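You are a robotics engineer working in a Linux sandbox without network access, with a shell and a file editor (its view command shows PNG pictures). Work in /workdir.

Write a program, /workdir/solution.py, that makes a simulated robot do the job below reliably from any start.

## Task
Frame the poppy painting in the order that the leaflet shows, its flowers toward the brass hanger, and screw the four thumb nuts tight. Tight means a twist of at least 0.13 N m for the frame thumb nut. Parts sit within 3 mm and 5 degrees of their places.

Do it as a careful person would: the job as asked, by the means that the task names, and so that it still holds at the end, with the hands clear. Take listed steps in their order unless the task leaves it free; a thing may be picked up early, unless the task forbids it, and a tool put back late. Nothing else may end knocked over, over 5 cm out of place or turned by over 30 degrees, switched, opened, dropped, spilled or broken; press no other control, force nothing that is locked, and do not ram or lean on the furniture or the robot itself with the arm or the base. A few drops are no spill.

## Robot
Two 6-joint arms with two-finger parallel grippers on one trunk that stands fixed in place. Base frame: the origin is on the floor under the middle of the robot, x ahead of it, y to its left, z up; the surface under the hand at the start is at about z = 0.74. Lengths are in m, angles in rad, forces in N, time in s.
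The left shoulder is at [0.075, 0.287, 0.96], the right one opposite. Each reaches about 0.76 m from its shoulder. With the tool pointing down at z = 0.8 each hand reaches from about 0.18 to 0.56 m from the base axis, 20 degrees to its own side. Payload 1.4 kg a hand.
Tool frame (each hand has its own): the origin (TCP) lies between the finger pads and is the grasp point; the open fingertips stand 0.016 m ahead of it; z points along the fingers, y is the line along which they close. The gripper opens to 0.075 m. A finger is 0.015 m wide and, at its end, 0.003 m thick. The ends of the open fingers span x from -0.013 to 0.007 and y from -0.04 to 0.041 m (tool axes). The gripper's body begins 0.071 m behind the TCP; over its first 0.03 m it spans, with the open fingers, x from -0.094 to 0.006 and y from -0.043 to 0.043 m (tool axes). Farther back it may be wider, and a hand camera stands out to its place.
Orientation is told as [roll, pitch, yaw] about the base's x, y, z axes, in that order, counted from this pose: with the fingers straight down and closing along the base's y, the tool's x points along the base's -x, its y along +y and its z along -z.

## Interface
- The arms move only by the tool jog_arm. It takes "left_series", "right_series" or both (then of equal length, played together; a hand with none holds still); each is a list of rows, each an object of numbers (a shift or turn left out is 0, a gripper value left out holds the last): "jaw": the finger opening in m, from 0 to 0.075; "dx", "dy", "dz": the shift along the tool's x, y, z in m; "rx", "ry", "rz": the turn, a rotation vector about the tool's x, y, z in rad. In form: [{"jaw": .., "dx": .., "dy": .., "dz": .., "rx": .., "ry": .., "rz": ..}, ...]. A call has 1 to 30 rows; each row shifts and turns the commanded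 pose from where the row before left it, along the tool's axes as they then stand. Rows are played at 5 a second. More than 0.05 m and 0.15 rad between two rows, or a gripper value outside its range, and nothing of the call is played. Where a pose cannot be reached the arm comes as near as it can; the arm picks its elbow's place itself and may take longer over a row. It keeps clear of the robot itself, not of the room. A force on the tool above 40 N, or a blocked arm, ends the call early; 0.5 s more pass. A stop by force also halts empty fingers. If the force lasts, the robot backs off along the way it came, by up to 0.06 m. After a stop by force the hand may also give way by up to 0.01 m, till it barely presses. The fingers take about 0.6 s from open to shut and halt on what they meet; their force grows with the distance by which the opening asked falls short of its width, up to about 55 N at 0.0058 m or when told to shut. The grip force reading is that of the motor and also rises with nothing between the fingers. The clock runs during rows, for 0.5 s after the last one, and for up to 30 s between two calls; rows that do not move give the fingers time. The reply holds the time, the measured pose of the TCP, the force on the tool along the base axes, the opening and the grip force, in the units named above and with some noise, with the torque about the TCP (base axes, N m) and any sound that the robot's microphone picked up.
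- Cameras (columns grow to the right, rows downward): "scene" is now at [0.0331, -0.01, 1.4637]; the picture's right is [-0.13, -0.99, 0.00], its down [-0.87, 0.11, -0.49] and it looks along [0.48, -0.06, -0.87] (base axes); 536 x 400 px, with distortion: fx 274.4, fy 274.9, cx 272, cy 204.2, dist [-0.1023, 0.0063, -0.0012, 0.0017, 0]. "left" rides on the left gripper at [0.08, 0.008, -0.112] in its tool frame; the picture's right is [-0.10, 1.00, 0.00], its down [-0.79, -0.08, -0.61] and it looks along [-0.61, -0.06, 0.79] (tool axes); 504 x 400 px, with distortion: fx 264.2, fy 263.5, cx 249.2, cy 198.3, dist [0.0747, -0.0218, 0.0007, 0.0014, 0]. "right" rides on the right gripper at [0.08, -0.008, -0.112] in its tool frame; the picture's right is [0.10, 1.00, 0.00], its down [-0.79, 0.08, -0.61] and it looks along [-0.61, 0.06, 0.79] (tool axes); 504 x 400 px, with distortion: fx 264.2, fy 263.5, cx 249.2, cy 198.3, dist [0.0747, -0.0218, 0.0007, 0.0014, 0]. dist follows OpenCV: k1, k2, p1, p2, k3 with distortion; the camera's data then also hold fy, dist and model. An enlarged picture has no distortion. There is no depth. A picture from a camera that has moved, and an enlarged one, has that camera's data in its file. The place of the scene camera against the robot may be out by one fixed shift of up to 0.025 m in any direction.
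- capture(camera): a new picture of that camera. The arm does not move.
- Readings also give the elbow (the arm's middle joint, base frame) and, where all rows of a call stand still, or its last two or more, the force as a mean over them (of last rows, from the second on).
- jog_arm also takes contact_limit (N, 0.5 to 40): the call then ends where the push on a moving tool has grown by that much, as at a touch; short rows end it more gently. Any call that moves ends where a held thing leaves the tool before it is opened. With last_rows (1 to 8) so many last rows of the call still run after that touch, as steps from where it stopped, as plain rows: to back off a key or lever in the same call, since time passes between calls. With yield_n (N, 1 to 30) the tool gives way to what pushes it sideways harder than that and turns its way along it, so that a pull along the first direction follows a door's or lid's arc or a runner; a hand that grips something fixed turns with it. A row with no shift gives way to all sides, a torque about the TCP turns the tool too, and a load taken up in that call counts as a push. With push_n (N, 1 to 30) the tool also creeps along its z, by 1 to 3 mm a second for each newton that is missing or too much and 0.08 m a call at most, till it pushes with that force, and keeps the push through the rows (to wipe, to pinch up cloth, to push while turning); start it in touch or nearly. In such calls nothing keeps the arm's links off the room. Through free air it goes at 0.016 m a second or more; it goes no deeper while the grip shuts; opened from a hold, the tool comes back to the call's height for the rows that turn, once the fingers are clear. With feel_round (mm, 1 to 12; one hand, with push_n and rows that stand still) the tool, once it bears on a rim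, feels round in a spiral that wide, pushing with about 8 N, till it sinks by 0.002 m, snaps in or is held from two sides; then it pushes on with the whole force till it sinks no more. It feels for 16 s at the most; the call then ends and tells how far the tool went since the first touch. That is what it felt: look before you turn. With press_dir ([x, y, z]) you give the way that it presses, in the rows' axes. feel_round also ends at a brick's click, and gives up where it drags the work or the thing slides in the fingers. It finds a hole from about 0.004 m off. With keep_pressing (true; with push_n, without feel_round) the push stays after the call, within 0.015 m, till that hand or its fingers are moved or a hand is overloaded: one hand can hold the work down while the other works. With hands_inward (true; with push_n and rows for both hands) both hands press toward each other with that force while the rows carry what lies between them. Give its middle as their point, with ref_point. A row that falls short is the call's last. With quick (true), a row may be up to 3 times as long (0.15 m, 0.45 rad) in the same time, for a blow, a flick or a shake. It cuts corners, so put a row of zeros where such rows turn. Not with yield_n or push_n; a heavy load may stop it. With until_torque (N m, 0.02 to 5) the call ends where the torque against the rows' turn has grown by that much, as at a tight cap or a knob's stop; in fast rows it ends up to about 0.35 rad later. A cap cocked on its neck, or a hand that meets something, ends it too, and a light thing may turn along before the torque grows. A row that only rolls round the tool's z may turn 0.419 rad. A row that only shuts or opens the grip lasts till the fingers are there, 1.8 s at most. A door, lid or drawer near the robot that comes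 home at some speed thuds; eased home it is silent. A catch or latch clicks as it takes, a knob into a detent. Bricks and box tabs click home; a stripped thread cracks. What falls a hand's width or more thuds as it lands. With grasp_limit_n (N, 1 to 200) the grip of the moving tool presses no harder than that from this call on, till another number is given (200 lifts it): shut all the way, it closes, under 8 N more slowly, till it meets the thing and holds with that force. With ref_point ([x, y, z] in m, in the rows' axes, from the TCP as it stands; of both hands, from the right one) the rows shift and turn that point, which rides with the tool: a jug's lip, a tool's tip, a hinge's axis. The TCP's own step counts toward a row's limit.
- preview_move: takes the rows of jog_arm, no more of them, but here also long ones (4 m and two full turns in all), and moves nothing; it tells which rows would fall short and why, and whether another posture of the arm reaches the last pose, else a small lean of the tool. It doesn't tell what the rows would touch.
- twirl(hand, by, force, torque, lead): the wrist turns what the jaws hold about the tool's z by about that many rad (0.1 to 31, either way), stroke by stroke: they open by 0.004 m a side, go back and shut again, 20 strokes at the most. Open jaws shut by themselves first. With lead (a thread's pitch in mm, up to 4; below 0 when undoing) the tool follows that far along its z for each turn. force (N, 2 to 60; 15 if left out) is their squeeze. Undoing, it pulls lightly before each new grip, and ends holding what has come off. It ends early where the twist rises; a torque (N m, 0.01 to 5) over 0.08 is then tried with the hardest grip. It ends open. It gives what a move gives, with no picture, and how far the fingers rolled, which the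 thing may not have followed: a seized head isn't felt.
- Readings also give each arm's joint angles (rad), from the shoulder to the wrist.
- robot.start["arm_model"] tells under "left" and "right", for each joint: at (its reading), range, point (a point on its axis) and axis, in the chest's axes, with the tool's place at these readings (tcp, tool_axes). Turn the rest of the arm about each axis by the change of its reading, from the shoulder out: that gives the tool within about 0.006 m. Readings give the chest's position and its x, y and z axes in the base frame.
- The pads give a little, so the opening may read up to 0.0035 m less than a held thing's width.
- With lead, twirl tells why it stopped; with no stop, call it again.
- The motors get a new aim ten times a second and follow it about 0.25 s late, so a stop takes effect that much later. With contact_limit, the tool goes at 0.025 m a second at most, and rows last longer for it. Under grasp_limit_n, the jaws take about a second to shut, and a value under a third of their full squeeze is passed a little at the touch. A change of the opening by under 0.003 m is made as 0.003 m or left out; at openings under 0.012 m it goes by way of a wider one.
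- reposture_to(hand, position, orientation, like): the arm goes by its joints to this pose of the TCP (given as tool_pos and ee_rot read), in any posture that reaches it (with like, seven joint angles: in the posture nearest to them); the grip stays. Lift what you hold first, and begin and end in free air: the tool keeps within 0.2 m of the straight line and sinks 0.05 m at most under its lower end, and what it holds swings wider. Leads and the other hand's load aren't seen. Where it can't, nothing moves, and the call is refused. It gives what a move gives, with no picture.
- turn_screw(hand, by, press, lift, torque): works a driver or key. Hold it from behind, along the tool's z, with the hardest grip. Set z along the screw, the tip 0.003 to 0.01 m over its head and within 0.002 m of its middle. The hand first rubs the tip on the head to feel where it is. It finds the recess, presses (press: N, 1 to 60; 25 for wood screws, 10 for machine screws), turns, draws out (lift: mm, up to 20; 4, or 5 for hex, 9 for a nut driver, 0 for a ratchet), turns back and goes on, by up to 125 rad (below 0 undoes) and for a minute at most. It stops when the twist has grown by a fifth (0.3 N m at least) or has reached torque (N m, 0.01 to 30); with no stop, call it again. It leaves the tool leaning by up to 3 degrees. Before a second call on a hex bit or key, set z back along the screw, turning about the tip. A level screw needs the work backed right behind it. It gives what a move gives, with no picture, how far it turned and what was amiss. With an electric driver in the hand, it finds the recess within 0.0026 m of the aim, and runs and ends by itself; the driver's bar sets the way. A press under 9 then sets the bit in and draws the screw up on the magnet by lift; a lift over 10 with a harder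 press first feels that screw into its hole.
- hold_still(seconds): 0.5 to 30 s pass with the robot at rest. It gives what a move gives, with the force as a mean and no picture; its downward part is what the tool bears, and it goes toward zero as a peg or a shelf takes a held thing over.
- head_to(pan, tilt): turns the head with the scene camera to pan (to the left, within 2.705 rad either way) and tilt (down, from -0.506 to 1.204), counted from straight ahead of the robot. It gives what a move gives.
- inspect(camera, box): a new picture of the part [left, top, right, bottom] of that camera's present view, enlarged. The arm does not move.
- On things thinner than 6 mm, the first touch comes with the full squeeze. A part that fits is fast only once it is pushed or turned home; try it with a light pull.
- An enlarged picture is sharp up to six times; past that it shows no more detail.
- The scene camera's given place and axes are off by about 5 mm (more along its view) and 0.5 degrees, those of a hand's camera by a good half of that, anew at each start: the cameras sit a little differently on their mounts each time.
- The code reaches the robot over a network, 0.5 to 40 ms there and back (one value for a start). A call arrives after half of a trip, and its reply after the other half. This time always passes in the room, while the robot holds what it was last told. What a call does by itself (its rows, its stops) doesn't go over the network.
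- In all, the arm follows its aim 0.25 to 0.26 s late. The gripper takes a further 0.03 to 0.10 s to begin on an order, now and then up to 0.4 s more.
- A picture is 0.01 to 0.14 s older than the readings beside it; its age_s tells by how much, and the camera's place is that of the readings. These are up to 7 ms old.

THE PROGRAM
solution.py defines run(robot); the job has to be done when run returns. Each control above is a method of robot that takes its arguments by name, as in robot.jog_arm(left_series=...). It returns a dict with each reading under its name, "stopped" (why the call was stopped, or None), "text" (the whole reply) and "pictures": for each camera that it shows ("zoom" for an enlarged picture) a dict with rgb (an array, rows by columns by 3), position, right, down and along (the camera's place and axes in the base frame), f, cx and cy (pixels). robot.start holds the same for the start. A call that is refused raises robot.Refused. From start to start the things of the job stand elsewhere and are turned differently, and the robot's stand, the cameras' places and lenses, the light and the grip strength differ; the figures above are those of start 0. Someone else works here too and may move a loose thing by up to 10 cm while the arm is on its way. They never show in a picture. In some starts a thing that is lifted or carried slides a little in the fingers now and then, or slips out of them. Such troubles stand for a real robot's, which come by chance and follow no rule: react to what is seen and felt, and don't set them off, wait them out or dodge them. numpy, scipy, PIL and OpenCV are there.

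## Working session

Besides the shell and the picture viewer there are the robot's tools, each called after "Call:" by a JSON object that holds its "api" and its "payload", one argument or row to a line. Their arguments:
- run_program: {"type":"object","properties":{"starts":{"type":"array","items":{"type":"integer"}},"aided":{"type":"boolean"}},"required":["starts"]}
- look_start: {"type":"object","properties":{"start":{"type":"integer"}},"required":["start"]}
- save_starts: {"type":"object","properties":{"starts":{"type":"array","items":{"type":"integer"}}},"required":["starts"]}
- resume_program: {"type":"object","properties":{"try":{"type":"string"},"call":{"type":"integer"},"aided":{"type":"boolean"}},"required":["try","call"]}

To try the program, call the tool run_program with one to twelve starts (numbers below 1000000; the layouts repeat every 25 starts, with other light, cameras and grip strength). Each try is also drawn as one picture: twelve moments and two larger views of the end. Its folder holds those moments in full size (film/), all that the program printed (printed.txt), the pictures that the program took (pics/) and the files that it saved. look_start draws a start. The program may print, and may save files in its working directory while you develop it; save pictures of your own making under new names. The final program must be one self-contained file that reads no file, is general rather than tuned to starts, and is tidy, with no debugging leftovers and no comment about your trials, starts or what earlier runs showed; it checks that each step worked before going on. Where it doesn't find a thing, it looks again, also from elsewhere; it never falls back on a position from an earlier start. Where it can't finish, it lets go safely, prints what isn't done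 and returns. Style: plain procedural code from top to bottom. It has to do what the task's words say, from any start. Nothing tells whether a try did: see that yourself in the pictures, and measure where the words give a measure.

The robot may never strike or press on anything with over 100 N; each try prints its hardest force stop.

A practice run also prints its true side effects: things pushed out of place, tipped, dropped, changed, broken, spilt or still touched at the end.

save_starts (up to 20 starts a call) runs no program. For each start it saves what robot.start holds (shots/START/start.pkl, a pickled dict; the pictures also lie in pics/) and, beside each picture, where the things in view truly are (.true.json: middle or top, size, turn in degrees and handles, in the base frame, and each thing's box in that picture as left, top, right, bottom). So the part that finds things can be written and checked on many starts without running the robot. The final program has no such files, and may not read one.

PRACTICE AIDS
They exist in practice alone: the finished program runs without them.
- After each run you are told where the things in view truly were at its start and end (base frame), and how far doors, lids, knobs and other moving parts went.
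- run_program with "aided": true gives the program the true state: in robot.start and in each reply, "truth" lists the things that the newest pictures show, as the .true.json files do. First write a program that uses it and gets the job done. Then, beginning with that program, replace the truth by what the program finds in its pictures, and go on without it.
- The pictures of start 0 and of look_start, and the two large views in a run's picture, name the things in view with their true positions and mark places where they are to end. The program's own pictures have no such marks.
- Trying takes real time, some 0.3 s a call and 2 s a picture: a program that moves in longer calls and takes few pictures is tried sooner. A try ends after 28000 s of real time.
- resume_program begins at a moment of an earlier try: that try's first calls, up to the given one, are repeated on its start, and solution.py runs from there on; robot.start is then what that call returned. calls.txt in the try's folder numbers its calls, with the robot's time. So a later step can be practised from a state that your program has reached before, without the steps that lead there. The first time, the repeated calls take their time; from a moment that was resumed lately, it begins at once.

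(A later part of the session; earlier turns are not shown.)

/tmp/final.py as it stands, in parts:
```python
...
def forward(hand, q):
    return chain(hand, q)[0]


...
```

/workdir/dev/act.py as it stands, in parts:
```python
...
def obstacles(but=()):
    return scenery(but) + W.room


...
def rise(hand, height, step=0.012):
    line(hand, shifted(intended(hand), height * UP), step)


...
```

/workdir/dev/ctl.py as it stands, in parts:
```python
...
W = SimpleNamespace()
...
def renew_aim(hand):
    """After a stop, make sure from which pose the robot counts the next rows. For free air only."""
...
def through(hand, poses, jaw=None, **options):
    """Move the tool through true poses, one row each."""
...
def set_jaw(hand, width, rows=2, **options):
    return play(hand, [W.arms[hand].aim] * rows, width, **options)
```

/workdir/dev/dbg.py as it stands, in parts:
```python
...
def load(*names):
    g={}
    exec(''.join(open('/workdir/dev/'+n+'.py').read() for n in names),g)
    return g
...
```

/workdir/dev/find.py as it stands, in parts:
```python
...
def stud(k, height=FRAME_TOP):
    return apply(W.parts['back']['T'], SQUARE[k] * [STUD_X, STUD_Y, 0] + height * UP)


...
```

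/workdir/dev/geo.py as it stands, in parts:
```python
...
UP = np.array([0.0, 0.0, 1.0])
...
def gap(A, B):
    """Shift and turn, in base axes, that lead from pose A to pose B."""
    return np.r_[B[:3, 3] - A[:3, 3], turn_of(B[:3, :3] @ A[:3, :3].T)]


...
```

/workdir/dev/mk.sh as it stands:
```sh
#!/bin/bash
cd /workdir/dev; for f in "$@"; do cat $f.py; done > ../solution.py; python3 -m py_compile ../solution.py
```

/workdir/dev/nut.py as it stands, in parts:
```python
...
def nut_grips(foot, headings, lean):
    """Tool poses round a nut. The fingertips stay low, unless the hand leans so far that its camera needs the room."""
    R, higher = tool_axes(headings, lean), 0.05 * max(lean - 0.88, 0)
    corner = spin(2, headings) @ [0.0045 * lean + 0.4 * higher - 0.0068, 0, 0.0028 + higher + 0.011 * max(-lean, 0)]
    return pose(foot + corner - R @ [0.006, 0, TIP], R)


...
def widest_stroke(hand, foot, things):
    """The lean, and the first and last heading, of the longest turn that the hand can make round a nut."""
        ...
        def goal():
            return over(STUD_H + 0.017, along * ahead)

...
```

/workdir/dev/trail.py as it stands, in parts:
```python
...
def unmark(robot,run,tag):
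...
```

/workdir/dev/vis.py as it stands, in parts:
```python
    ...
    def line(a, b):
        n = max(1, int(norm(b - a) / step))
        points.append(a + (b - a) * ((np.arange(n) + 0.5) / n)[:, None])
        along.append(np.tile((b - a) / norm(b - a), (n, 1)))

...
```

```bash
cd /workdir/dev && cat > /tmp/bias.py <<'E'
import sys,glob,pickle,os
sys.path.insert(0,'/workdir/dev')
import numpy as np
np.set_printoptions(precision=3,suppress=True,linewidth=200)
d=sorted(glob.glob('/workdir/runs/'+sys.argv[1]+'*'))[0]
ms=[(pickle.load(open(f,'rb')),os.path.basename(f)) for f in glob.glob(d+'/mark_*.pkl')]
for (w,c),n in sorted(ms,key=lambda m:m[0][1]):
    a=w['arms']['right']
    print(c,n[5:-4].ljust(14),'bias',a.bias,'aim-q',a.aim-a.q,'q',np.degrees(a.q).round())
E
python3 /tmp/bias.py 048_start136; python3 /tmp/bias.py 048_start133
```

```text
39 ready          bias [-0.001  0.001 -0.001 -0.003  0.001 -0.002] aim-q [-0.005  0.013 -0.008 -0.013  0.011 -0.011] q [ 20.  18. 104.  24. 104. -12.]
65 placed         bias [ 0.002  0.004 -0.004 -0.001  0.001  0.002] aim-q [ 0.002 -0.003  0.002  0.006  0.011  0.015] q [-59. -17. 113.  66.  91.  -6.]
86 painting_over  bias [-0.004 -0.001 -0.001 -0.009  0.    -0.009] aim-q [ 0.     0.013  0.005 -0.018  0.008 -0.001] q [ 53.  51. 100. -25. 146. -48.]
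93 painting_laid  bias [-0.004 -0.001 -0.001 -0.009  0.    -0.009] aim-q [ 0.002 -0.018 -0.015  0.008  0.005  0.003] q [ 50.  47.  84.  16. 130. -37.]
100 painting       bias [-0.002  0.001 -0.01  -0.001 -0.001 -0.005] aim-q [ 0.003  0.016 -0.013  0.003  0.006  0.003] q [ 40.  60.  47.  58. 118.  70.]
116 red_over       bias [-0.002 -0.001 -0.001  0.     0.004 -0.007] aim-q [-0.006 -0.018  0.006 -0.008 -0.005 -0.015] q [ 28.  67.  39.  58.  68. -47.]
121 red_laid       bias [-0.002 -0.001 -0.001  0.     0.004 -0.007] aim-q [-0.002 -0.017 -0.022  0.018  0.006 -0.008] q [ 31.  60.  51.  49.  77. -45.]
128 red            bias [-0.002 -0.    -0.004  0.001 -0.001 -0.007] aim-q [ 0.002  0.013 -0.007  0.006  0.007  0.   ] q [ 40.  61.  44.  59. 118.  70.]
143 cream_over     bias [-0.003  0.003 -0.002 -0.    -0.002 -0.008] aim-q [-0.008 -0.014  0.005 -0.009 -0.01  -0.016] q [ 28.  66.  41.  58.  68. -46.]
148 cream_laid     bias [-0.003  0.003 -0.002 -0.    -0.002 -0.008] aim-q [-0.003 -0.015 -0.022  0.015  0.003 -0.004] q [ 31.  59.  53.  49.  77. -45.]
155 cream          bias [-0.002 -0.    -0.009  0.001 -0.002 -0.005] aim-q [ 0.003  0.012 -0.01   0.005  0.007  0.006] q [ 39.  63.  40.  61. 118.  70.]
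169 gilt_over      bias [-0.006  0.008 -0.017  0.014 -0.008 -0.01 ] aim-q [-0.002  0.024 -0.011  0.005  0.001 -0.003] q [ 28.  55.  64.  40. 112.  37.]
174 gilt_laid      bias [-0.006  0.008 -0.017  0.014 -0.008 -0.01 ] aim-q [-0.007 -0.012 -0.026  0.012 -0.012 -0.011] q [ 26.  55.  60.  45. 103.  36.]
216 gilt           bias [ 0.004  0.02  -0.023  0.001 -0.002  0.   ] aim-q [ 0.008  0.02  -0.013  0.001  0.009  0.014] q [-57. -19. 113.  67.  92.  -4.]
235 pane_over      bias [-0.005  0.004 -0.017  0.002 -0.015  0.001] aim-q [-0.01   0.018 -0.024 -0.006 -0.023 -0.006] q [  4.  58. 104. -54.  32.  63.]
242 pane_laid      bias [-0.005  0.004 -0.017  0.002 -0.015  0.001] aim-q [-0.007 -0.009 -0.022  0.016 -0.016 -0.013] q [ 9. 43. 93.  5. 54. 38.]
249 pane           bias [-0.004  0.009 -0.023  0.009 -0.008 -0.008] aim-q [-0.008  0.03  -0.038  0.026 -0.014 -0.017] q [ 20.  62.  42.  58.  64. -64.]
286 frame_over     bias [ 0.002  0.017 -0.019  0.    -0.003  0.   ] aim-q [ 0.005  0.02  -0.014 -0.001  0.006  0.013] q [-57. -19. 113.  67.  91.  -5.]
292 frame_laid     bias [ 0.002  0.017 -0.019  0.    -0.003  0.   ] aim-q [ 0.005  0.02  -0.015 -0.     0.007  0.011] q [-57. -19. 113.  67.  91.  -4.]
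299 frame          bias [ 0.002  0.017 -0.019  0.    -0.003  0.   ] aim-q [ 0.005  0.021 -0.016  0.     0.006  0.011] q [-57. -19. 113.  67.  91.  -4.]
321 nut0_held      bias [-0.004  0.014 -0.021  0.012 -0.006 -0.006] aim-q [-0.007 -0.007 -0.042  0.024 -0.008 -0.003] q [12. 56. 60. 44. 91.  2.]
338 nut0_on        bias [-0.01   0.003 -0.009  0.008 -0.01  -0.016] aim-q [-0.004 -0.014 -0.017  0.011 -0.005 -0.008] q [27. 42. 82. 36. 92.  3.]
446 nut0_tight     bias [-0.008  0.009 -0.015  0.013 -0.012 -0.016] aim-q [-0.01  -0.002 -0.044  0.027 -0.    -0.003] q [ 28.  38.  86.  37.  87. -15.]
601 setback0       bias [-0.001  0.04  -0.04   0.04  -0.007  0.001] aim-q [ 0.004  0.027 -0.094  0.059 -0.001  0.008] q [16. 61. 38. 64. 98. 27.]
696 nut1_held      bias [ 0.001  0.019 -0.029  0.023 -0.003  0.009] aim-q [ 0.    -0.007 -0.034  0.018 -0.006  0.012] q [-18.  44.  83.  34.  92.   1.]
716 nut1_on        bias [-0.004  0.017 -0.029  0.019 -0.008  0.003] aim-q [ 0.001 -0.    -0.037  0.026 -0.005  0.   ] q [20. 32. 98. 29. 92.  2.]
820 nut1_tight     bias [-0.003  0.012 -0.021  0.014 -0.006  0.   ] aim-q [ 0.002  0.004 -0.052  0.034  0.003  0.01 ] q [ 20.  28. 101.  31.  87. -16.]
840 nut2_held      bias [-0.005  0.034 -0.04   0.04  -0.005 -0.   ] aim-q [-0.011  0.024 -0.111  0.065 -0.004 -0.006] q [ 39.  63.  47.  52.  85. -21.]
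861 nut2_on        bias [-0.007  0.025 -0.04   0.04  -0.009 -0.003] aim-q [-0.011  0.001 -0.063  0.04  -0.016  0.005] q [36. 52. 63. 44. 91.  4.]
875 setback1       bias [-0.006  0.03  -0.04   0.04  -0.012 -0.007] aim-q [-0.005  0.056 -0.107  0.065 -0.014 -0.007] q [  35.   64.   47.   70.   78. -108.]
970 setback2       bias [-0.006  0.04  -0.04   0.04  -0.008  0.002] aim-q [ 0.008  0.064 -0.082  0.028 -0.063 -0.015] q [ 35.  61.  52.  59.  79. -70.]
998 setback3       bias [-0.006  0.037 -0.04   0.037 -0.01   0.001] aim-q [-0.009  0.063 -0.131  0.086 -0.01  -0.008] q [  36.   66.   45.   70.   77. -108.]
1027 setback4       bias [-0.008  0.035 -0.04   0.037 -0.011  0.004] aim-q [-0.011  0.062 -0.124  0.082 -0.012 -0.007] q [ 34.  66.  45.  57.  70. -68.]
1136 nut2_tight     bias [-0.008  0.019 -0.04   0.035 -0.011  0.004] aim-q [-0.006  0.011 -0.082  0.057 -0.006  0.011] q [38. 48. 70. 30. 99. 17.]
1183 nut3_held      bias [ 0.002  0.022 -0.04   0.04  -0.003  0.004] aim-q [-0.003  0.008 -0.073  0.049 -0.003  0.006] q [-11.  53.  66.  41.  92.   1.]
1202 nut3_on        bias [-0.004  0.017 -0.04   0.037 -0.005  0.005] aim-q [-0.007  0.007 -0.059  0.052 -0.01  -0.002] q [14. 39. 88. 34. 92.  2.]
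1304 nut3_tight     bias [-0.004  0.019 -0.04   0.04  -0.005  0.001] aim-q [-0.001  0.005 -0.064  0.053 -0.001  0.013] q [ 14.  35.  91.  35.  87. -16.]
39 placed         bias [-0.001 -0.003  0.002 -0.005 -0.001 -0.002] aim-q [-0.007  0.008 -0.003 -0.016  0.006 -0.015] q [ 20.  18. 104.  24. 104. -12.]
39 ready          bias [-0.001 -0.003  0.002 -0.005 -0.001 -0.002] aim-q [-0.007  0.008 -0.003 -0.016  0.006 -0.015] q [ 20.  18. 104.  24. 104. -12.]
60 painting_over  bias [-0.001 -0.001 -0.006  0.003 -0.008 -0.005] aim-q [ 0.003  0.013  0.001 -0.006 -0.     0.002] q [ 3. 57. 91. -6. 22. 38.]
67 painting_laid  bias [-0.001 -0.001 -0.006  0.003 -0.008 -0.005] aim-q [-0.004 -0.018 -0.013  0.013 -0.007 -0.006] q [ 6. 53. 73. 39. 44. 26.]
74 painting       bias [ 0.    -0.011  0.015 -0.011  0.002 -0.   ] aim-q [-0.004 -0.001  0.022 -0.013 -0.003 -0.007] q [ 23.  65.  38.  74.  73. -67.]
90 red_over       bias [ 0.     0.002 -0.003  0.001  0.005  0.001] aim-q [-0.004  0.018  0.004 -0.008 -0.004 -0.007] q [ 29.  59.  56.  57.  66. -46.]
95 red_laid       bias [ 0.     0.002 -0.003  0.001  0.005  0.001] aim-q [ 0.003 -0.022 -0.001  0.002  0.002  0.003] q [ 32.  55.  62.  52.  76. -45.]
152 red            bias [ 0.001  0.003 -0.009  0.006  0.001 -0.   ] aim-q [-0.     0.001 -0.011  0.012  0.006  0.008] q [-50. -13. 111.  72.  91.   1.]
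166 cream_over     bias [ 0.001  0.    -0.006  0.005 -0.002 -0.002] aim-q [-0.004  0.016  0.001 -0.003 -0.01  -0.01 ] q [ 29.  61.  53.  58.  66. -47.]
171 cream_laid     bias [ 0.001  0.    -0.006  0.005 -0.002 -0.002] aim-q [ 0.001 -0.008 -0.032  0.022  0.005 -0.002] q [ 31.  57.  59.  54.  75. -46.]
178 cream          bias [-0.001  0.004 -0.026  0.015 -0.002 -0.001] aim-q [ 0.003  0.02  -0.037  0.025  0.007  0.008] q [ 32.  65.  39.  68. 101.  46.]
194 gilt_over      bias [-0.003  0.    -0.009  0.008 -0.001 -0.005] aim-q [-0.007  0.016 -0.002 -0.    -0.01  -0.013] q [ 29.  61.  53.  59.  66. -47.]
199 gilt_laid      bias [-0.003  0.    -0.009  0.008 -0.001 -0.005] aim-q [-0.    -0.015 -0.018  0.011  0.003 -0.   ] q [ 31.  56.  60.  55.  75. -46.]
206 gilt           bias [-0.003  0.011 -0.025  0.021 -0.003 -0.003] aim-q [ 0.001 -0.002 -0.019  0.016  0.004  0.007] q [ 39.  58.  52.  62. 116.  66.]
227 pane_over      bias [ 0.    -0.002 -0.012  0.012 -0.008 -0.007] aim-q [-0.004  0.012 -0.005  0.003 -0.017  0.001] q [  4.  57.  92. -11.  24.  42.]
234 pane_laid      bias [ 0.    -0.002 -0.012  0.012 -0.008 -0.007] aim-q [-0.005 -0.007 -0.034  0.027 -0.01  -0.008] q [ 7. 52. 76. 36. 45. 26.]
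241 pane           bias [ 0.     0.003 -0.016  0.004 -0.002 -0.003] aim-q [-0.003  0.021 -0.024  0.01  -0.008 -0.011] q [ 19.  60.  49.  65.  62. -69.]
264 frame_over     bias [ 0.001  0.003 -0.005 -0.002 -0.002 -0.001] aim-q [-0.002 -0.001  0.005  0.001  0.003  0.006] q [-50. -14. 110.  73.  90.   0.]
270 frame_laid     bias [ 0.001  0.003 -0.005 -0.002 -0.002 -0.001] aim-q [-0.003  0.     0.004  0.001  0.003  0.005] q [-50. -14. 110.  73.  90.   1.]
277 frame          bias [ 0.001  0.003 -0.005 -0.002 -0.002 -0.001] aim-q [-0.003  0.001  0.004  0.001  0.003  0.005] q [-50. -14. 110.  73.  90.   1.]
299 nut0_held      bias [-0.003 -0.001 -0.004 -0.003 -0.002 -0.001] aim-q [-0.    -0.01  -0.021  0.009 -0.006 -0.009] q [ 11.  33. 102.  34.  89.  -1.]
318 nut0_on        bias [-0.003  0.002 -0.011  0.006 -0.008 -0.002] aim-q [-0.007 -0.01  -0.022  0.016  0.002 -0.01 ] q [26. 40. 86. 43. 88. -2.]
420 nut0_tight     bias [-0.005 -0.001 -0.005  0.002 -0.004 -0.006] aim-q [ 0.002 -0.013 -0.022  0.014  0.002  0.005] q [ 26.  39.  84.  48.  81. -33.]
486 nut1_held      bias [ 0.002  0.    -0.011  0.006  0.001  0.004] aim-q [ 0.002 -0.014 -0.024  0.009 -0.003 -0.001] q [-17.  55.  62.  52.  90.  -0.]
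501 nut1_on        bias [-0.     0.002 -0.008  0.002 -0.005  0.002] aim-q [-0.002 -0.011 -0.018  0.012 -0.008 -0.005] q [19. 36. 94. 39. 89. -2.]
600 nut1_tight     bias [ 0.001  0.007 -0.012  0.01  -0.002  0.003] aim-q [-0.005 -0.02  -0.011  0.015 -0.002 -0.001] q [ 19.  36.  89.  51.  77. -60.]
620 nut2_held      bias [ 0.     0.006 -0.012  0.007 -0.005 -0.003] aim-q [ 0.005 -0.009 -0.025  0.016 -0.007 -0.006] q [-21.  40.  90.  39.  89.  -0.]
643 nut2_on        bias [-0.     0.003 -0.013  0.008 -0.006 -0.003] aim-q [-0.003 -0.018 -0.011  0.007 -0.008 -0.007] q [36. 58. 52. 58. 88. -2.]
663 setback0       bias [0. 0. 0. 0. 0. 0.] aim-q [0. 0. 0. 0. 0. 0.] q [  36.   74.   27.   87.   76. -108.]
693 setback1       bias [ 0.001  0.001 -0.004  0.004 -0.005 -0.002] aim-q [-0.001  0.009 -0.002  0.004 -0.005 -0.005] q [  36.   73.   29.   86.   75. -108.]
723 setback2       bias [-0.003  0.    -0.005  0.004 -0.001  0.002] aim-q [-0.003  0.021 -0.031  0.026 -0.005 -0.003] q [  36.   72.   32.   84.   75. -108.]
753 setback3       bias [-0.     0.    -0.003  0.004 -0.002 -0.001] aim-q [-0.001  0.019 -0.024  0.023 -0.006 -0.004] q [  36.   72.   32.   84.   75. -108.]
783 setback4       bias [-0.001  0.005 -0.012  0.011 -0.001 -0.001] aim-q [ 0.002  0.005  0.009 -0.001 -0.001  0.   ] q [  35.   73.   29.   86.   75. -108.]
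```

```bash
cd /workdir/dev && cat > /tmp/bias2.py <<'E'
import sys,glob,pickle,os
sys.path.insert(0,'/workdir/dev')
import numpy as np
np.set_printoptions(precision=3,suppress=True,linewidth=250)
for d in sorted(glob.glob('/workdir/runs/04[058]*')):
    ms=[(pickle.load(open(f,'rb')),os.path.basename(f)) for f in glob.glob(d+'/mark_*.pkl')]
    ms=sorted(ms,key=lambda m:m[0][1])
    print(d[-12:],' '.join('%d'%(1000*max(np.abs(w['arms'][h].bias).max() for h in ('right',))) for (w,c),n in ms))
E
python3 /tmp/bias2.py
cat /workdir/runs/04[058]*/trail.txt | grep "nut seen" | sed 's/.*clarity=\([0-9.]*\) score=\([-0-9.]*\).*/\1 \2/' | python3 -c "
import sys,numpy as np
a=np.loadtxt(sys.stdin); print(len(a))
print(np.histogram2d(a[:,0],a[:,1],[[0,.6,.7,.75,.8,.85,1.1],[-1,.2,.4,.5,.6,.7,.8,1.3]])[0].astype(int))"
```

```text
040_start101 6 6 13 13 20 9 9 9 9 9 9 9 9 9 17 17 5 12 12 12 12 15 8 8 6 12 19 12 8 10 15 10 11
040_start104 3 3 4 4 4 4 4 4 4 4
040_start105 2 2 18 18 4 5 5 5 5 5 5 5 5 5 9 9 7 7 7 7 7 9 15 11 20 14 20 8 20 26 40 34
040_start106 3 3 0 7 7 15 7 7 5 5 5 5 3 3 6 19 19 11 13 13 13 12 5 7 2 5 23 26 17 27 40 40 26 35
040_start107 3 1 12 12 23 12 12 12 12 12 12 12 12 12 12 12 12 12 12 12 4 10 7 10 5 17 28 18 8 22
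040_start112 5 5 7 7 6 6 6 6 6 6 6 6 6 6 9 9 6 2 2 2 5 7 8 4 6 9 15 17 12 13 21 32
040_start113 2 2 6 4 4 7 4 4 3 11 11 3 12 12 17 16 16 5 3 3 3 12 2 2 22 35 38 32 21 40 40 40 40
040_start114 2 2 10 10 14 8 8 10 3 3 7 8 0 3 16 16 14 10 10 10 9 11 11 10 40 39 19 7 5 13 12 30 40
040_start115 4 4 4 4 4 4 4 4 4 4 4 4 4 4 17 17 7 4 4 4 8 2 4 11 7 9 8 33 22 9 10 11
040_start116 3 4 10 10 2 2 2 23 31 31 34 32 32 40 19 19 36 21 21 21 15 19 16 0 5 4 10 10 27 16 16 15 16 15 17
040_start117 4 4 15 15 5 6 6 6 6 10 10 12 14 14 14 21 21 9 9 9 9 8 10 0 2 0 5 11 2 35 26 12 20 26 12 13
040_start118 6 2 5 5 3 10 10 7 9 9 10 9 9 6 12 12 8 16 16 16 8 13 11 23 9 10 40 15 16 40 14 26
045_start107 3 4 7 7 5 2 2 2 2 2 2 2 2 2 2 2 2 2 2 2 5 5 17 16 17 14 12 26 28 12 40 40
045_start116 5 4 9 9 22 13 0 6 4 4 5 6 6 12 8 8 15 7 7 7 7 8 9 14 27 37 10 8 9 8 19 18
045_start119 3 4 13 13 12 9 9 9 36 36 24 9 9 9 9 9 9 9 9 9 9 6 8 21 11 8 18 19 21 40 25 20
045_start120 3 3 15 15 23 10 10 10 10 10 10 10 10 10 10 10 10 10 10 10 7 21 19 18 15 20 19 27 21 36 22 16
045_start121 1 1 11 11 10 6 6 6 4 4 5 5 5 5 0 2 2 2 2
045_start122 3 3 6 6 4 6 6 12 0 7 7 8 7 7 3 15 15 2 4 4 4 7 3 2 16 8 7 26 15 9 11 15 17
045_start123 4 5 40 0 3 2 2 2 2 2 2 2 2 2 17 17 22 17 17 17 17 17 7 14 11 18 17 14 17 22 19 19 26 29 27 26
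045_start124 5 5 18 18 7 3 3 4 7 7 13 16 16 12 16 16 7 9 9 9 9 12 12 11 7 10 14 34 29 37 33 39 38
045_start125 4 4 1 1 1 9 9 8 5 5 6 6 6 10 30 30 12 11 11 11 11 8 15 10 9 12 40 15 20 6 5 5 3
045_start126 4 4 6 6 13 8 8 8 8 8 8 8 8 8 4 9 9 5 3 3 3 5 8 10 13 20 12 6 6 6 9 12 7
045_start127 3 7 9 9 8 8 8 4 14 14 8 6 6 10 29 29 22 8 8 8 21 7 16 17 11 19 24 35 37 20 23 17 27
045_start128 2 2 14 14 7 5 5 5 5 5 5 5 5 5 5 5 5 5 5 12 10 9 16 6 21 21 20 27 27 10 8 0
048_start129 4 4 3 3 3 3 3 3 3 3 3 3 3 3 17 17 5 5 5 5 18 11 17 21 23 12 30 40 35 36 40 0
048_start130 4 4 4 4 11 8 8 8 8 8 8 8 8 8 6 6 7 7 7 7 11 3 5 9 3 9 10 17 14 11 29 31
048_start131 5 5 6 6 5 6 6 8 3 3 4 5 5 7 12 12 9 6 6 6 6 3 6 6 12 12 5 10 12 11 10 12
048_start133 4 4 8 8 15 4 4 9 5 5 26 8 8 25 11 11 16 5 5 5 3 10 5 11 7 12 12 13 0 4 4 3 12
048_start134 2 5 15 15 14 6 6 6 6 6 6 6 6 6 20 20 17 3 3 3 18 12 4 10 8 3 26 30 21 40 31 19
048_start135 4 2 7 7 8 6 6 16 16 16 17 19 19 28 9 9 23 19 19 19 15 21 19 20 10 14 20 9 9 11 5 8
048_start136 2 4 9 9 9 7 7 6 8 8 8 17 17 22 17 17 22 18 18 18 21 16 16 40 28 28 21 40 40 40 40 40 40 40 40 40 40
048_start138 1 1 14 14 14 8 8 7 3 3 3 6 6 7 16 16 27 13 13 13 9 15 19 13 11 14 26 23 40 16 24 27
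048_start139 3 3 9 9 7 3 3 5 19 19 18 18 18 8 24 24 18 13 13 13 13 15 10 10 19 20 19 16 18 23 27 30 23
048_start146 5 5 7 7 16 7 7 7 7 32 32 35 7 7 7 13 13 4 4 4 4 4 4 5 5 4 9 4 16 7 6 8 12 40 40
048_start148 2 7 32 0 8 6 6 6 6 6 6 6 6 6 17 17 4 6 6 6 5 6 16 15 14 15 14 14 14 24 30 15 11
048_start151 6 6 9 9 10 8 8 8 8 8 8 8 8 8 2 13 40 40 40 36 36 36 36 39 40 32 37 34 23 40 37 18 40 40ValueError: could not convert string to float: '[259'

The above exception was the direct cause of the following exception:

Traceback (most recent call last):
  File "<string>", line 3, in <module>
    a=np.loadtxt(sys.stdin); print(len(a))
ValueError: could not convert string '[259' to float64 at row 0, column 1.
```

```bash
cd /workdir/dev && cat > res.py <<'P'

def run(robot):
    robot = unmark(robot, '048_start136', 'nut2_on')
    hand='right'; arm=W.arms[hand]; k=0
    np.set_printoptions(precision=3,suppress=True,linewidth=200)
    def tell(tag):
        print(tag,'aim-q',arm.aim-arm.q,'miss mm',gap(forward(hand,arm.q),forward(hand,arm.aim))*1000,'q',np.degrees(arm.q).round())
    rise(hand,0.02); tell('risen')
    arm.aim,arm.bias=arm.goal.copy(),np.zeros(6)
    renew_aim(hand); tell('renewed')
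    foot=stud(k)+0.04*UP
    lean,first,last=widest_stroke(hand,stud(k),obstacles(['back']))
    mid=(first+last)/2
    def sweep(a,b,step):
        return through(hand,nut_grips(foot,np.linspace(a,b,int(abs(a-b)/step)+2)[1:],lean),None,quick=step>0.12)
    line(hand,nut_grips(foot,mid,lean),0.01); tell('mid')
    for i in range(10): set_jaw(hand,0.04,1)
    tell('10 still calls')
    for name,half,step in (('narrow quick',0.8,0.3),('wide quick',(first-last)/2,0.3),('wide slow',(first-last)/2,0.1)):
        for i in range(3):
            sweep(mid,mid+half,step); tell('  first'); sweep(mid+half,mid-half,step); sweep(mid-half,mid,step); tell(name)
    for i in range(2):
        sweep(mid,first,0.3)
        h=np.linspace(first,last,13)
        for a,b in zip(h,h[1:]): sweep(a,b,0.1)
        sweep(last,mid,0.3); tell('bit by bit')
    renew_aim(hand); tell('renewed')
P
./mk.sh geo kin vis ctl plan act find shove lay nut trail main res
cat /workdir/runs/04[058]*/trail.txt | grep "nut seen.*score" | sed 's/.*clarity=\([0-9.]*\) score=\([-0-9.]*\).*/\1 \2/' | python3 -c "
import sys,numpy as np
a=np.loadtxt(sys.stdin); print(len(a))
print(np.histogram2d(a[:,0],a[:,1],[[0,.6,.7,.75,.8,.85,1.1],[-1,.2,.4,.5,.6,.7,.8,1.3]])[0].astype(int))"
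```

```text
1988
[[  12    2    0    0    0    1    2]
 [   2    0    0    0    0    0    3]
 [   1    0    0    1    0    0    0]
 [   2    0    0    0    0    1    6]
 [   0    0    0    0    0    3   21]
 [   0    0    8   16   21   27 1859]]
```

Call:
{"api": "resume_program", "payload": {
  "try": "048_start136",
  "call": 861,
  "aided": true
}}

```text
start 136: the program ran to its end; ended at 1501 s after 72 calls; force stops 0; side effects: none; picture: runs/049_start136/film.png
truly, at the start (base frame, m): frame back middle [0.591, -0.024, 0.763], turned 172.0 degrees; poppy painting middle [0.59, -0.314, 0.755], turned -96.0 degrees; red window mount middle [0.407, 0.052, 0.755], turned -91.0 degrees; cream window mount middle [0.393, -0.369, 0.755], turned -89.0 degrees; gilt slip middle [0.396, -0.176, 0.755], turned -85.0 degrees; acrylic pane middle [0.412, 0.225, 0.755], turned -89.0 degrees; walnut frame middle [0.591, 0.281, 0.746], turned -76.0 degrees; frame thumb nut middle [0.497, -0.369, 0.746], turned 129.0 degrees; frame thumb nut middle [0.514, -0.444, 0.746], turned -167.0 degrees; frame thumb nut middle [0.574, -0.2, 0.746], turned -55.0 degrees; frame thumb nut middle [0.71, -0.526, 0.746], turned -31.0 degrees; sheet rest middle [0.393, -0.369, 0.747], turned -89.0 degrees; sheet rest middle [0.396, -0.176, 0.747], turned -85.0 degrees; sheet rest middle [0.407, 0.052, 0.747], turned -91.0 degrees; sheet rest middle [0.412, 0.225, 0.747], turned -89.0 degrees; sheet rest middle [0.59, -0.314, 0.747], turned -96.0 degrees
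truly, at the end (base frame, m): frame back middle [0.524, -0.1, 0.763], turned 80.0 degrees; poppy painting middle [0.535, -0.102, 0.749], turned 80.0 degrees; red window mount middle [0.535, -0.102, 0.752], turned 80.0 degrees; cream window mount middle [0.535, -0.102, 0.755], turned -100.0 degrees; gilt slip middle [0.535, -0.102, 0.758], turned 80.0 degrees; acrylic pane middle [0.536, -0.102, 0.761], turned 80.0 degrees; walnut frame middle [0.536, -0.103, 0.769], turned 80.0 degrees; frame thumb nut middle [0.487, -0.007, 0.787], turned 165.0 degrees; frame thumb nut middle [0.457, -0.174, 0.782], turned -161.0 degrees; frame thumb nut middle [0.615, -0.03, 0.782], turned 107.0 degrees; frame thumb nut middle [0.71, -0.526, 0.746], turned -31.0 degrees; sheet rest middle [0.404, 0.053, 0.747], turned -93.0 degrees; sheet rest middle [0.396, -0.176, 0.747], turned -85.0 degrees; sheet rest middle [0.413, 0.224, 0.747], turned -87.0 degrees; sheet rest middle [0.587, -0.314, 0.747], turned -96.0 degrees; framing leaflet middle [0.836, -0.031, 0.873], turned -88.0 degrees
truly, parts that move: white box inner wall turns from 90 (shut) to 0 (open) degrees: -0 at the start, -0 to -0 on the way, -0 at the end; white box wall top turns from 90 (shut) to 0 (open) degrees: -0 at the start, -0 to -0 on the way, -0 at the end
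 0.016 -0.011  0.006 -0.007 -0.007] miss mm [ 0.081 -0.472 -5.311 -1.415 11.302  5.422] q [ 36.  55.  54.  55.  80. -44.]
narrow quick aim-q [-0.005 -0.023  0.004 -0.003 -0.009 -0.008] miss mm [  2.762   0.337  10.717  17.694 -15.153   5.756] q [37. 53. 59. 48. 91.  1.]
  first aim-q [ 0.001  0.002  0.017 -0.007  0.003 -0.009] miss mm [-1.613 -1.312 -5.629 -8.684  6.79   9.432] q [  36.   66.   32.   81.   77. -108.]
wide quick aim-q [-0.004 -0.018  0.003 -0.001 -0.008 -0.011] miss mm [  1.744  -0.085   8.396  12.241 -10.626   9.066] q [36. 53. 59. 48. 91.  1.]
  first aim-q [-0.     0.016 -0.011  0.01   0.002 -0.007] miss mm [-1.215 -1.22  -5.439 -9.901 10.058  7.028] q [  36.   66.   34.   80.   77. -108.]
wide quick aim-q [-0.006 -0.02   0.004 -0.002 -0.008 -0.006] miss mm [  2.443  -0.676   9.105  14.871 -11.125   2.739] q [37. 53. 59. 48. 91.  1.]
  first aim-q [ 0.002  0.019 -0.016  0.011  0.003 -0.004] miss mm [-1.181  0.071 -5.295 -9.778  7.688  6.625] q [  36.   66.   34.   80.   77. -108.]
wide quick aim-q [-0.003 -0.019 -0.     0.001 -0.004 -0.005] miss mm [  2.332   0.082   9.391  11.969 -13.348   2.445] q [36. 53. 59. 47. 91.  1.]
  first aim-q [ 0.001  0.024 -0.03   0.022  0.006 -0.012] miss mm [ -0.662  -1.002  -4.7   -12.926   8.329  12.347] q [  36.   65.   35.   79.   77. -108.]
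wide slow aim-q [-0.004 -0.016 -0.003  0.001 -0.007 -0.009] miss mm [  2.537   0.512   8.814  13.343 -12.209   7.048] q [36. 53. 59. 47. 91.  1.]
  first aim-q [ 0.003  0.004  0.006 -0.006  0.006 -0.005] miss mm [-0.636  0.56  -3.755 -6.728 -0.781  8.191] q [  36.   66.   33.   81.   77. -108.]
wide slow aim-q [-0.003 -0.018  0.002 -0.001 -0.008 -0.012] miss mm [  1.982   0.437   8.824  13.259 -12.107  11.074] q [36. 53. 59. 48. 91.  1.]
  first aim-q [ 0.003  0.015 -0.009  0.007  0.006 -0.005] miss mm [ -1.25   -0.352  -5.159 -11.295   6.136   7.814] q [  36.   66.   34.   80.   77. -108.]
wide slow aim-q [-0.    -0.025  0.014 -0.008 -0.004 -0.   ] miss mm [  0.587   0.94    9.028  14.431 -13.677   1.083] q [36. 53. 58. 48. 91.  1.]
bit by bit aim-q [-0.002 -0.024  0.009 -0.005 -0.008 -0.003] miss mm [  1.118   0.892   9.607  16.909 -12.229   3.164] q [36. 53. 58. 48. 91.  1.]
bit by bit aim-q [-0.001 -0.025  0.012 -0.009 -0.003 -0.004] miss mm [  1.297   0.948   9.338  14.026 -16.361   4.37 ] q [36. 53. 58. 48. 91.  1.]
renewed aim-q [-0.002 -0.022  0.009 -0.009 -0.004 -0.007] miss mm [  2.148   0.628   8.725  14.056 -16.512   6.314] q [36. 53. 58. 48. 91.  1.]
```

```bash
cd /workdir/runs && cat 049_start136/printed.txt | cut -c1-200
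```

```text
risen aim-q [-0.01   0.01  -0.081  0.052 -0.014  0.006] miss mm [  8.053   2.608  16.264  23.218  -5.606 -10.466] q [36. 51. 61. 48. 91.  3.]
renewed aim-q [ 0.    -0.001  0.    -0.002  0.001  0.002] miss mm [ 0.434  0.347  0.563  1.616 -2.537 -2.327] q [36. 51. 59. 48. 91.  3.]
mid aim-q [-0.     0.016 -0.01   0.006 -0.    -0.007] miss mm [-0.156 -0.66  -5.215 -8.491  8.128  6.135] q [36. 53. 59. 48. 90.  1.]
10 still calls aim-q [-0.001  0.015 -0.009  0.005 -0.002 -0.006] miss mm [-0.09  -0.773 -5.224 -6.893  9.123  4.789] q [36. 53. 59. 48. 90.  1.]
  first aim-q [-0.002  0.021 -0.024  0.018 -0.004 -0.009] miss mm [ 0.294 -0.831 -4.248 -7.13  11.791  7.481] q [ 36.  55.  55.  54.  80. -44.]
narrow quick aim-q [-0.005 -0.014 -0.003  0.002 -0.005 -0.007] miss mm [  3.013  -0.521   8.103  10.776 -11.75    3.385] q [37. 53. 59. 47. 91.  1.]
  first aim-q [-0.004  0.017 -0.018  0.011 -0.006 -0.007] miss mm [ 0.932 -0.727 -3.927 -2.471  9.403  4.927] q [ 36.  55.  55.  55.  80. -44.]
narrow quick aim-q [-0.007 -0.021  0.005 -0.004 -0.008 -0.005] miss mm [  2.921  -0.792   9.411  16.027 -12.796   0.754] q [37. 53. 59. 48. 91.  1.]
  first aim-q [-0.003  0.016 -0.011  0.006 -0.007 -0.007] miss mm [ 0.081 -0.472 -5.311 -1.415 11.302  5.422] q [ 36.  55.  54.  55.  80. -44.]
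narrow quick aim-q [-0.005 -0.023  0.004 -0.003 -0.009 -0.008] miss mm [  2.762   0.337  10.717  17.694 -15.153   5.756] q [37. 53. 59. 48. 91.  1.]
  first aim-q [ 0.001  0.002  0.017 -0.007  0.003 -0.009] miss mm [-1.613 -1.312 -5.629 -8.684  6.79   9.432] q [  36.   66.   32.   81.   77. -108.]
wide quick aim-q [-0.004 -0.018  0.003 -0.001 -0.008 -0.011] miss mm [  1.744  -0.085   8.396  12.241 -10.626   9.066] q [36. 53. 59. 48. 91.  1.]
  first aim-q [-0.     0.016 -0.011  0.01   0.002 -0.007] miss mm [-1.215 -1.22  -5.439 -9.901 10.058  7.028] q [  36.   66.   34.   80.   77. -108.]
wide quick aim-q [-0.006 -0.02   0.004 -0.002 -0.008 -0.006] miss mm [  2.443  -0.676   9.105  14.871 -11.125   2.739] q [37. 53. 59. 48. 91.  1.]
  first aim-q [ 0.002  0.019 -0.016  0.011  0.003 -0.004] miss mm [-1.181  0.071 -5.295 -9.778  7.688  6.625] q [  36.   66.   34.   80.   77. -108.]
wide quick aim-q [-0.003 -0.019 -0.     0.001 -0.004 -0.005] miss mm [  2.332   0.082   9.391  11.969 -13.348   2.445] q [36. 53. 59. 47. 91.  1.]
  first aim-q [ 0.001  0.024 -0.03   0.022  0.006 -0.012] miss mm [ -0.662  -1.002  -4.7   -12.926   8.329  12.347] q [  36.   65.   35.   79.   77. -108.]
wide slow aim-q [-0.004 -0.016 -0.003  0.001 -0.007 -0.009] miss mm [  2.537   0.512   8.814  13.343 -12.209   7.048] q [36. 53. 59. 47. 91.  1.]
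  first aim-q [ 0.003  0.004  0.006 -0.006  0.006 -0.005] miss mm [-0.636  0.56  -3.755 -6.728 -0.781  8.191] q [  36.   66.   33.   81.   77. -108.]
wide slow aim-q [-0.003 -0.018  0.002 -0.001 -0.008 -0.012] miss mm [  1.982   0.437   8.824  13.259 -12.107  11.074] q [36. 53. 59. 48. 91.  1.]
  first aim-q [ 0.003  0.015 -0.009  0.007  0.006 -0.005] miss mm [ -1.25   -0.352  -5.159 -11.295   6.136   7.814] q [  36.   66.   34.   80.   77. -108.]
wide slow aim-q [-0.    -0.025  0.014 -0.008 -0.004 -0.   ] miss mm [  0.587   0.94    9.028  14.431 -13.677   1.083] q [36. 53. 58. 48. 91.  1.]
bit by bit aim-q [-0.002 -0.024  0.009 -0.005 -0.008 -0.003] miss mm [  1.118   0.892   9.607  16.909 -12.229   3.164] q [36. 53. 58. 48. 91.  1.]
bit by bit aim-q [-0.001 -0.025  0.012 -0.009 -0.003 -0.004] miss mm [  1.297   0.948   9.338  14.026 -16.361   4.37 ] q [36. 53. 58. 48. 91.  1.]
renewed aim-q [-0.002 -0.022  0.009 -0.009 -0.004 -0.007] miss mm [  2.148   0.628   8.725  14.056 -16.512   6.314] q [36. 53. 58. 48. 91.  1.]
```

```bash
cd /workdir/dev && grep -n "def best_motion" -A42 vis.py && grep -n "adrift\|renew_aim" *.py | grep -v "^t[0-9]\|^p[0-9]" && sed -n 860,866p ../runs/049_start136/calls.txt | cut -c1-200
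```

```text
293:def best_motion(view, movers, others, axes, spans, blur):
294-    """The rigid motion whose outline fits the picture best, out of six ranges along and about the axes of a pose."""
295-    X, n, step = outline(view, movers, others)
296-    if len(X) < 8:
297-        return np.eye(4)
298-    motions, pivot = lattice(*spans) @ np.kron(np.eye(2), axes[:3, :3].T), axes[:3, 3]
299-    pick = np.unique(np.linspace(0, len(X) - 1, 220).astype(int))
300-    X, n, step = X[pick] - pivot, n[pick], step[pick]
301-    image = np.log(cv2.GaussianBlur(view['rgb'], (0, 0), blur / 2) + 4)
302-    scores = []
303-    for chunk in np.array_split(motions, len(motions) // 1500 + 1):
304-        R = Rotation.from_rotvec(chunk[:, 3:]).as_matrix()
305-        uv = project(view, X @ R.transpose(0, 2, 1) + pivot + chunk[:, None, :3])
306-        change = sample(image, uv + blur * n) - sample(image, uv - blur * n)
307-        strength = np.minimum(likeness(change, step) / 0.7, 1) * in_view(view, uv)
308-        if view['blind'] is not None:
309-            strength *= sample(view['blind'], uv + blur * n) + sample(view['blind'], uv - blur * n) < 0.5
310-        scores.append(strength.mean(1))
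311-    best = motions[np.concatenate(scores).argmax()]
312-    return about(pivot, turn(best[3:]), best[:3])
313-
314-
315-def find_disc(view, T, radius, reach):
316-    """The middle of a disc that differs from what lies round it, sought in the level plane of T, and its contrast."""
317-    step, half = radius / 14, int((reach + 1.5 * radius) / radius * 14)
318-    a, b = np.meshgrid(*[np.arange(-half, half + 1) * step] * 2)
319-    image = np.log(sample(view['rgb'], project(view, apply(T, np.stack([a, b, 0 * a], -1)))) + 6)
320-    i, j = np.meshgrid(*[np.arange(-18, 19)] * 2)
321-    r, sector = np.hypot(i, j) - 14, (np.arctan2(j, i) % (2 * np.pi) / (np.pi / 4)).astype(int)
322-    band = -r * np.exp(-r * r / 3.0)
323-    steps = []
324-    for k in range(8):
325-        inside, outside = np.maximum(band, 0) * (sector == k), np.maximum(-band, 0) * (sector == k)
326-        steps.append(norm(cv2.filter2D(image, -1, inside / inside.sum() - outside / outside.sum()), axis=2))
327-    score = np.sqrt(steps).mean(0) ** 2 * (np.hypot(a, b) <= reach)
328-    peak = np.maximum(score - 0.85 * score.max(), 0)
329-    k = np.unravel_index(score.argmax(), score.shape)
330-    peak *= np.hypot(a - a[k], b - b[k]) < 4 * step
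331-    return apply(T, [(peak * a).sum() / peak.sum(), (peak * b).sum() / peak.sum(), 0]), score.max()
332-
333-
334-def match_nut(view, poses, reach):
335-    """Of some poses of a nut, the one whose outline and hole fit best when shifted across the line of sight; and how well.
act.py:60:        if arm.adrift:
act.py:61:            renew_aim(hand)
ctl.py:24:                           adrift=False)
ctl.py:231:            arm.aim, arm.goal, arm.way, arm.bias, arm.adrift = arm.q.copy(), arm.q.copy(), np.zeros(6), np.zeros(6), True
ctl.py:240:def renew_aim(hand):
ctl.py:247:        arm.adrift = False
res.py:10:    renew_aim(hand); tell('renewed')
res.py:27:    renew_aim(hand); tell('renewed')
trail.py:65:        for a in W.arms.values(): a.adrift=False
860 1360.9 s jog_arm
861 1362.1 s jog_arm
862 1363.0 s jog_arm
863 1363.8 s reposture_to
864 1364.8 s jog_arm
865 1365.5 s jog_arm
866 1366.2 s jog_arm
```

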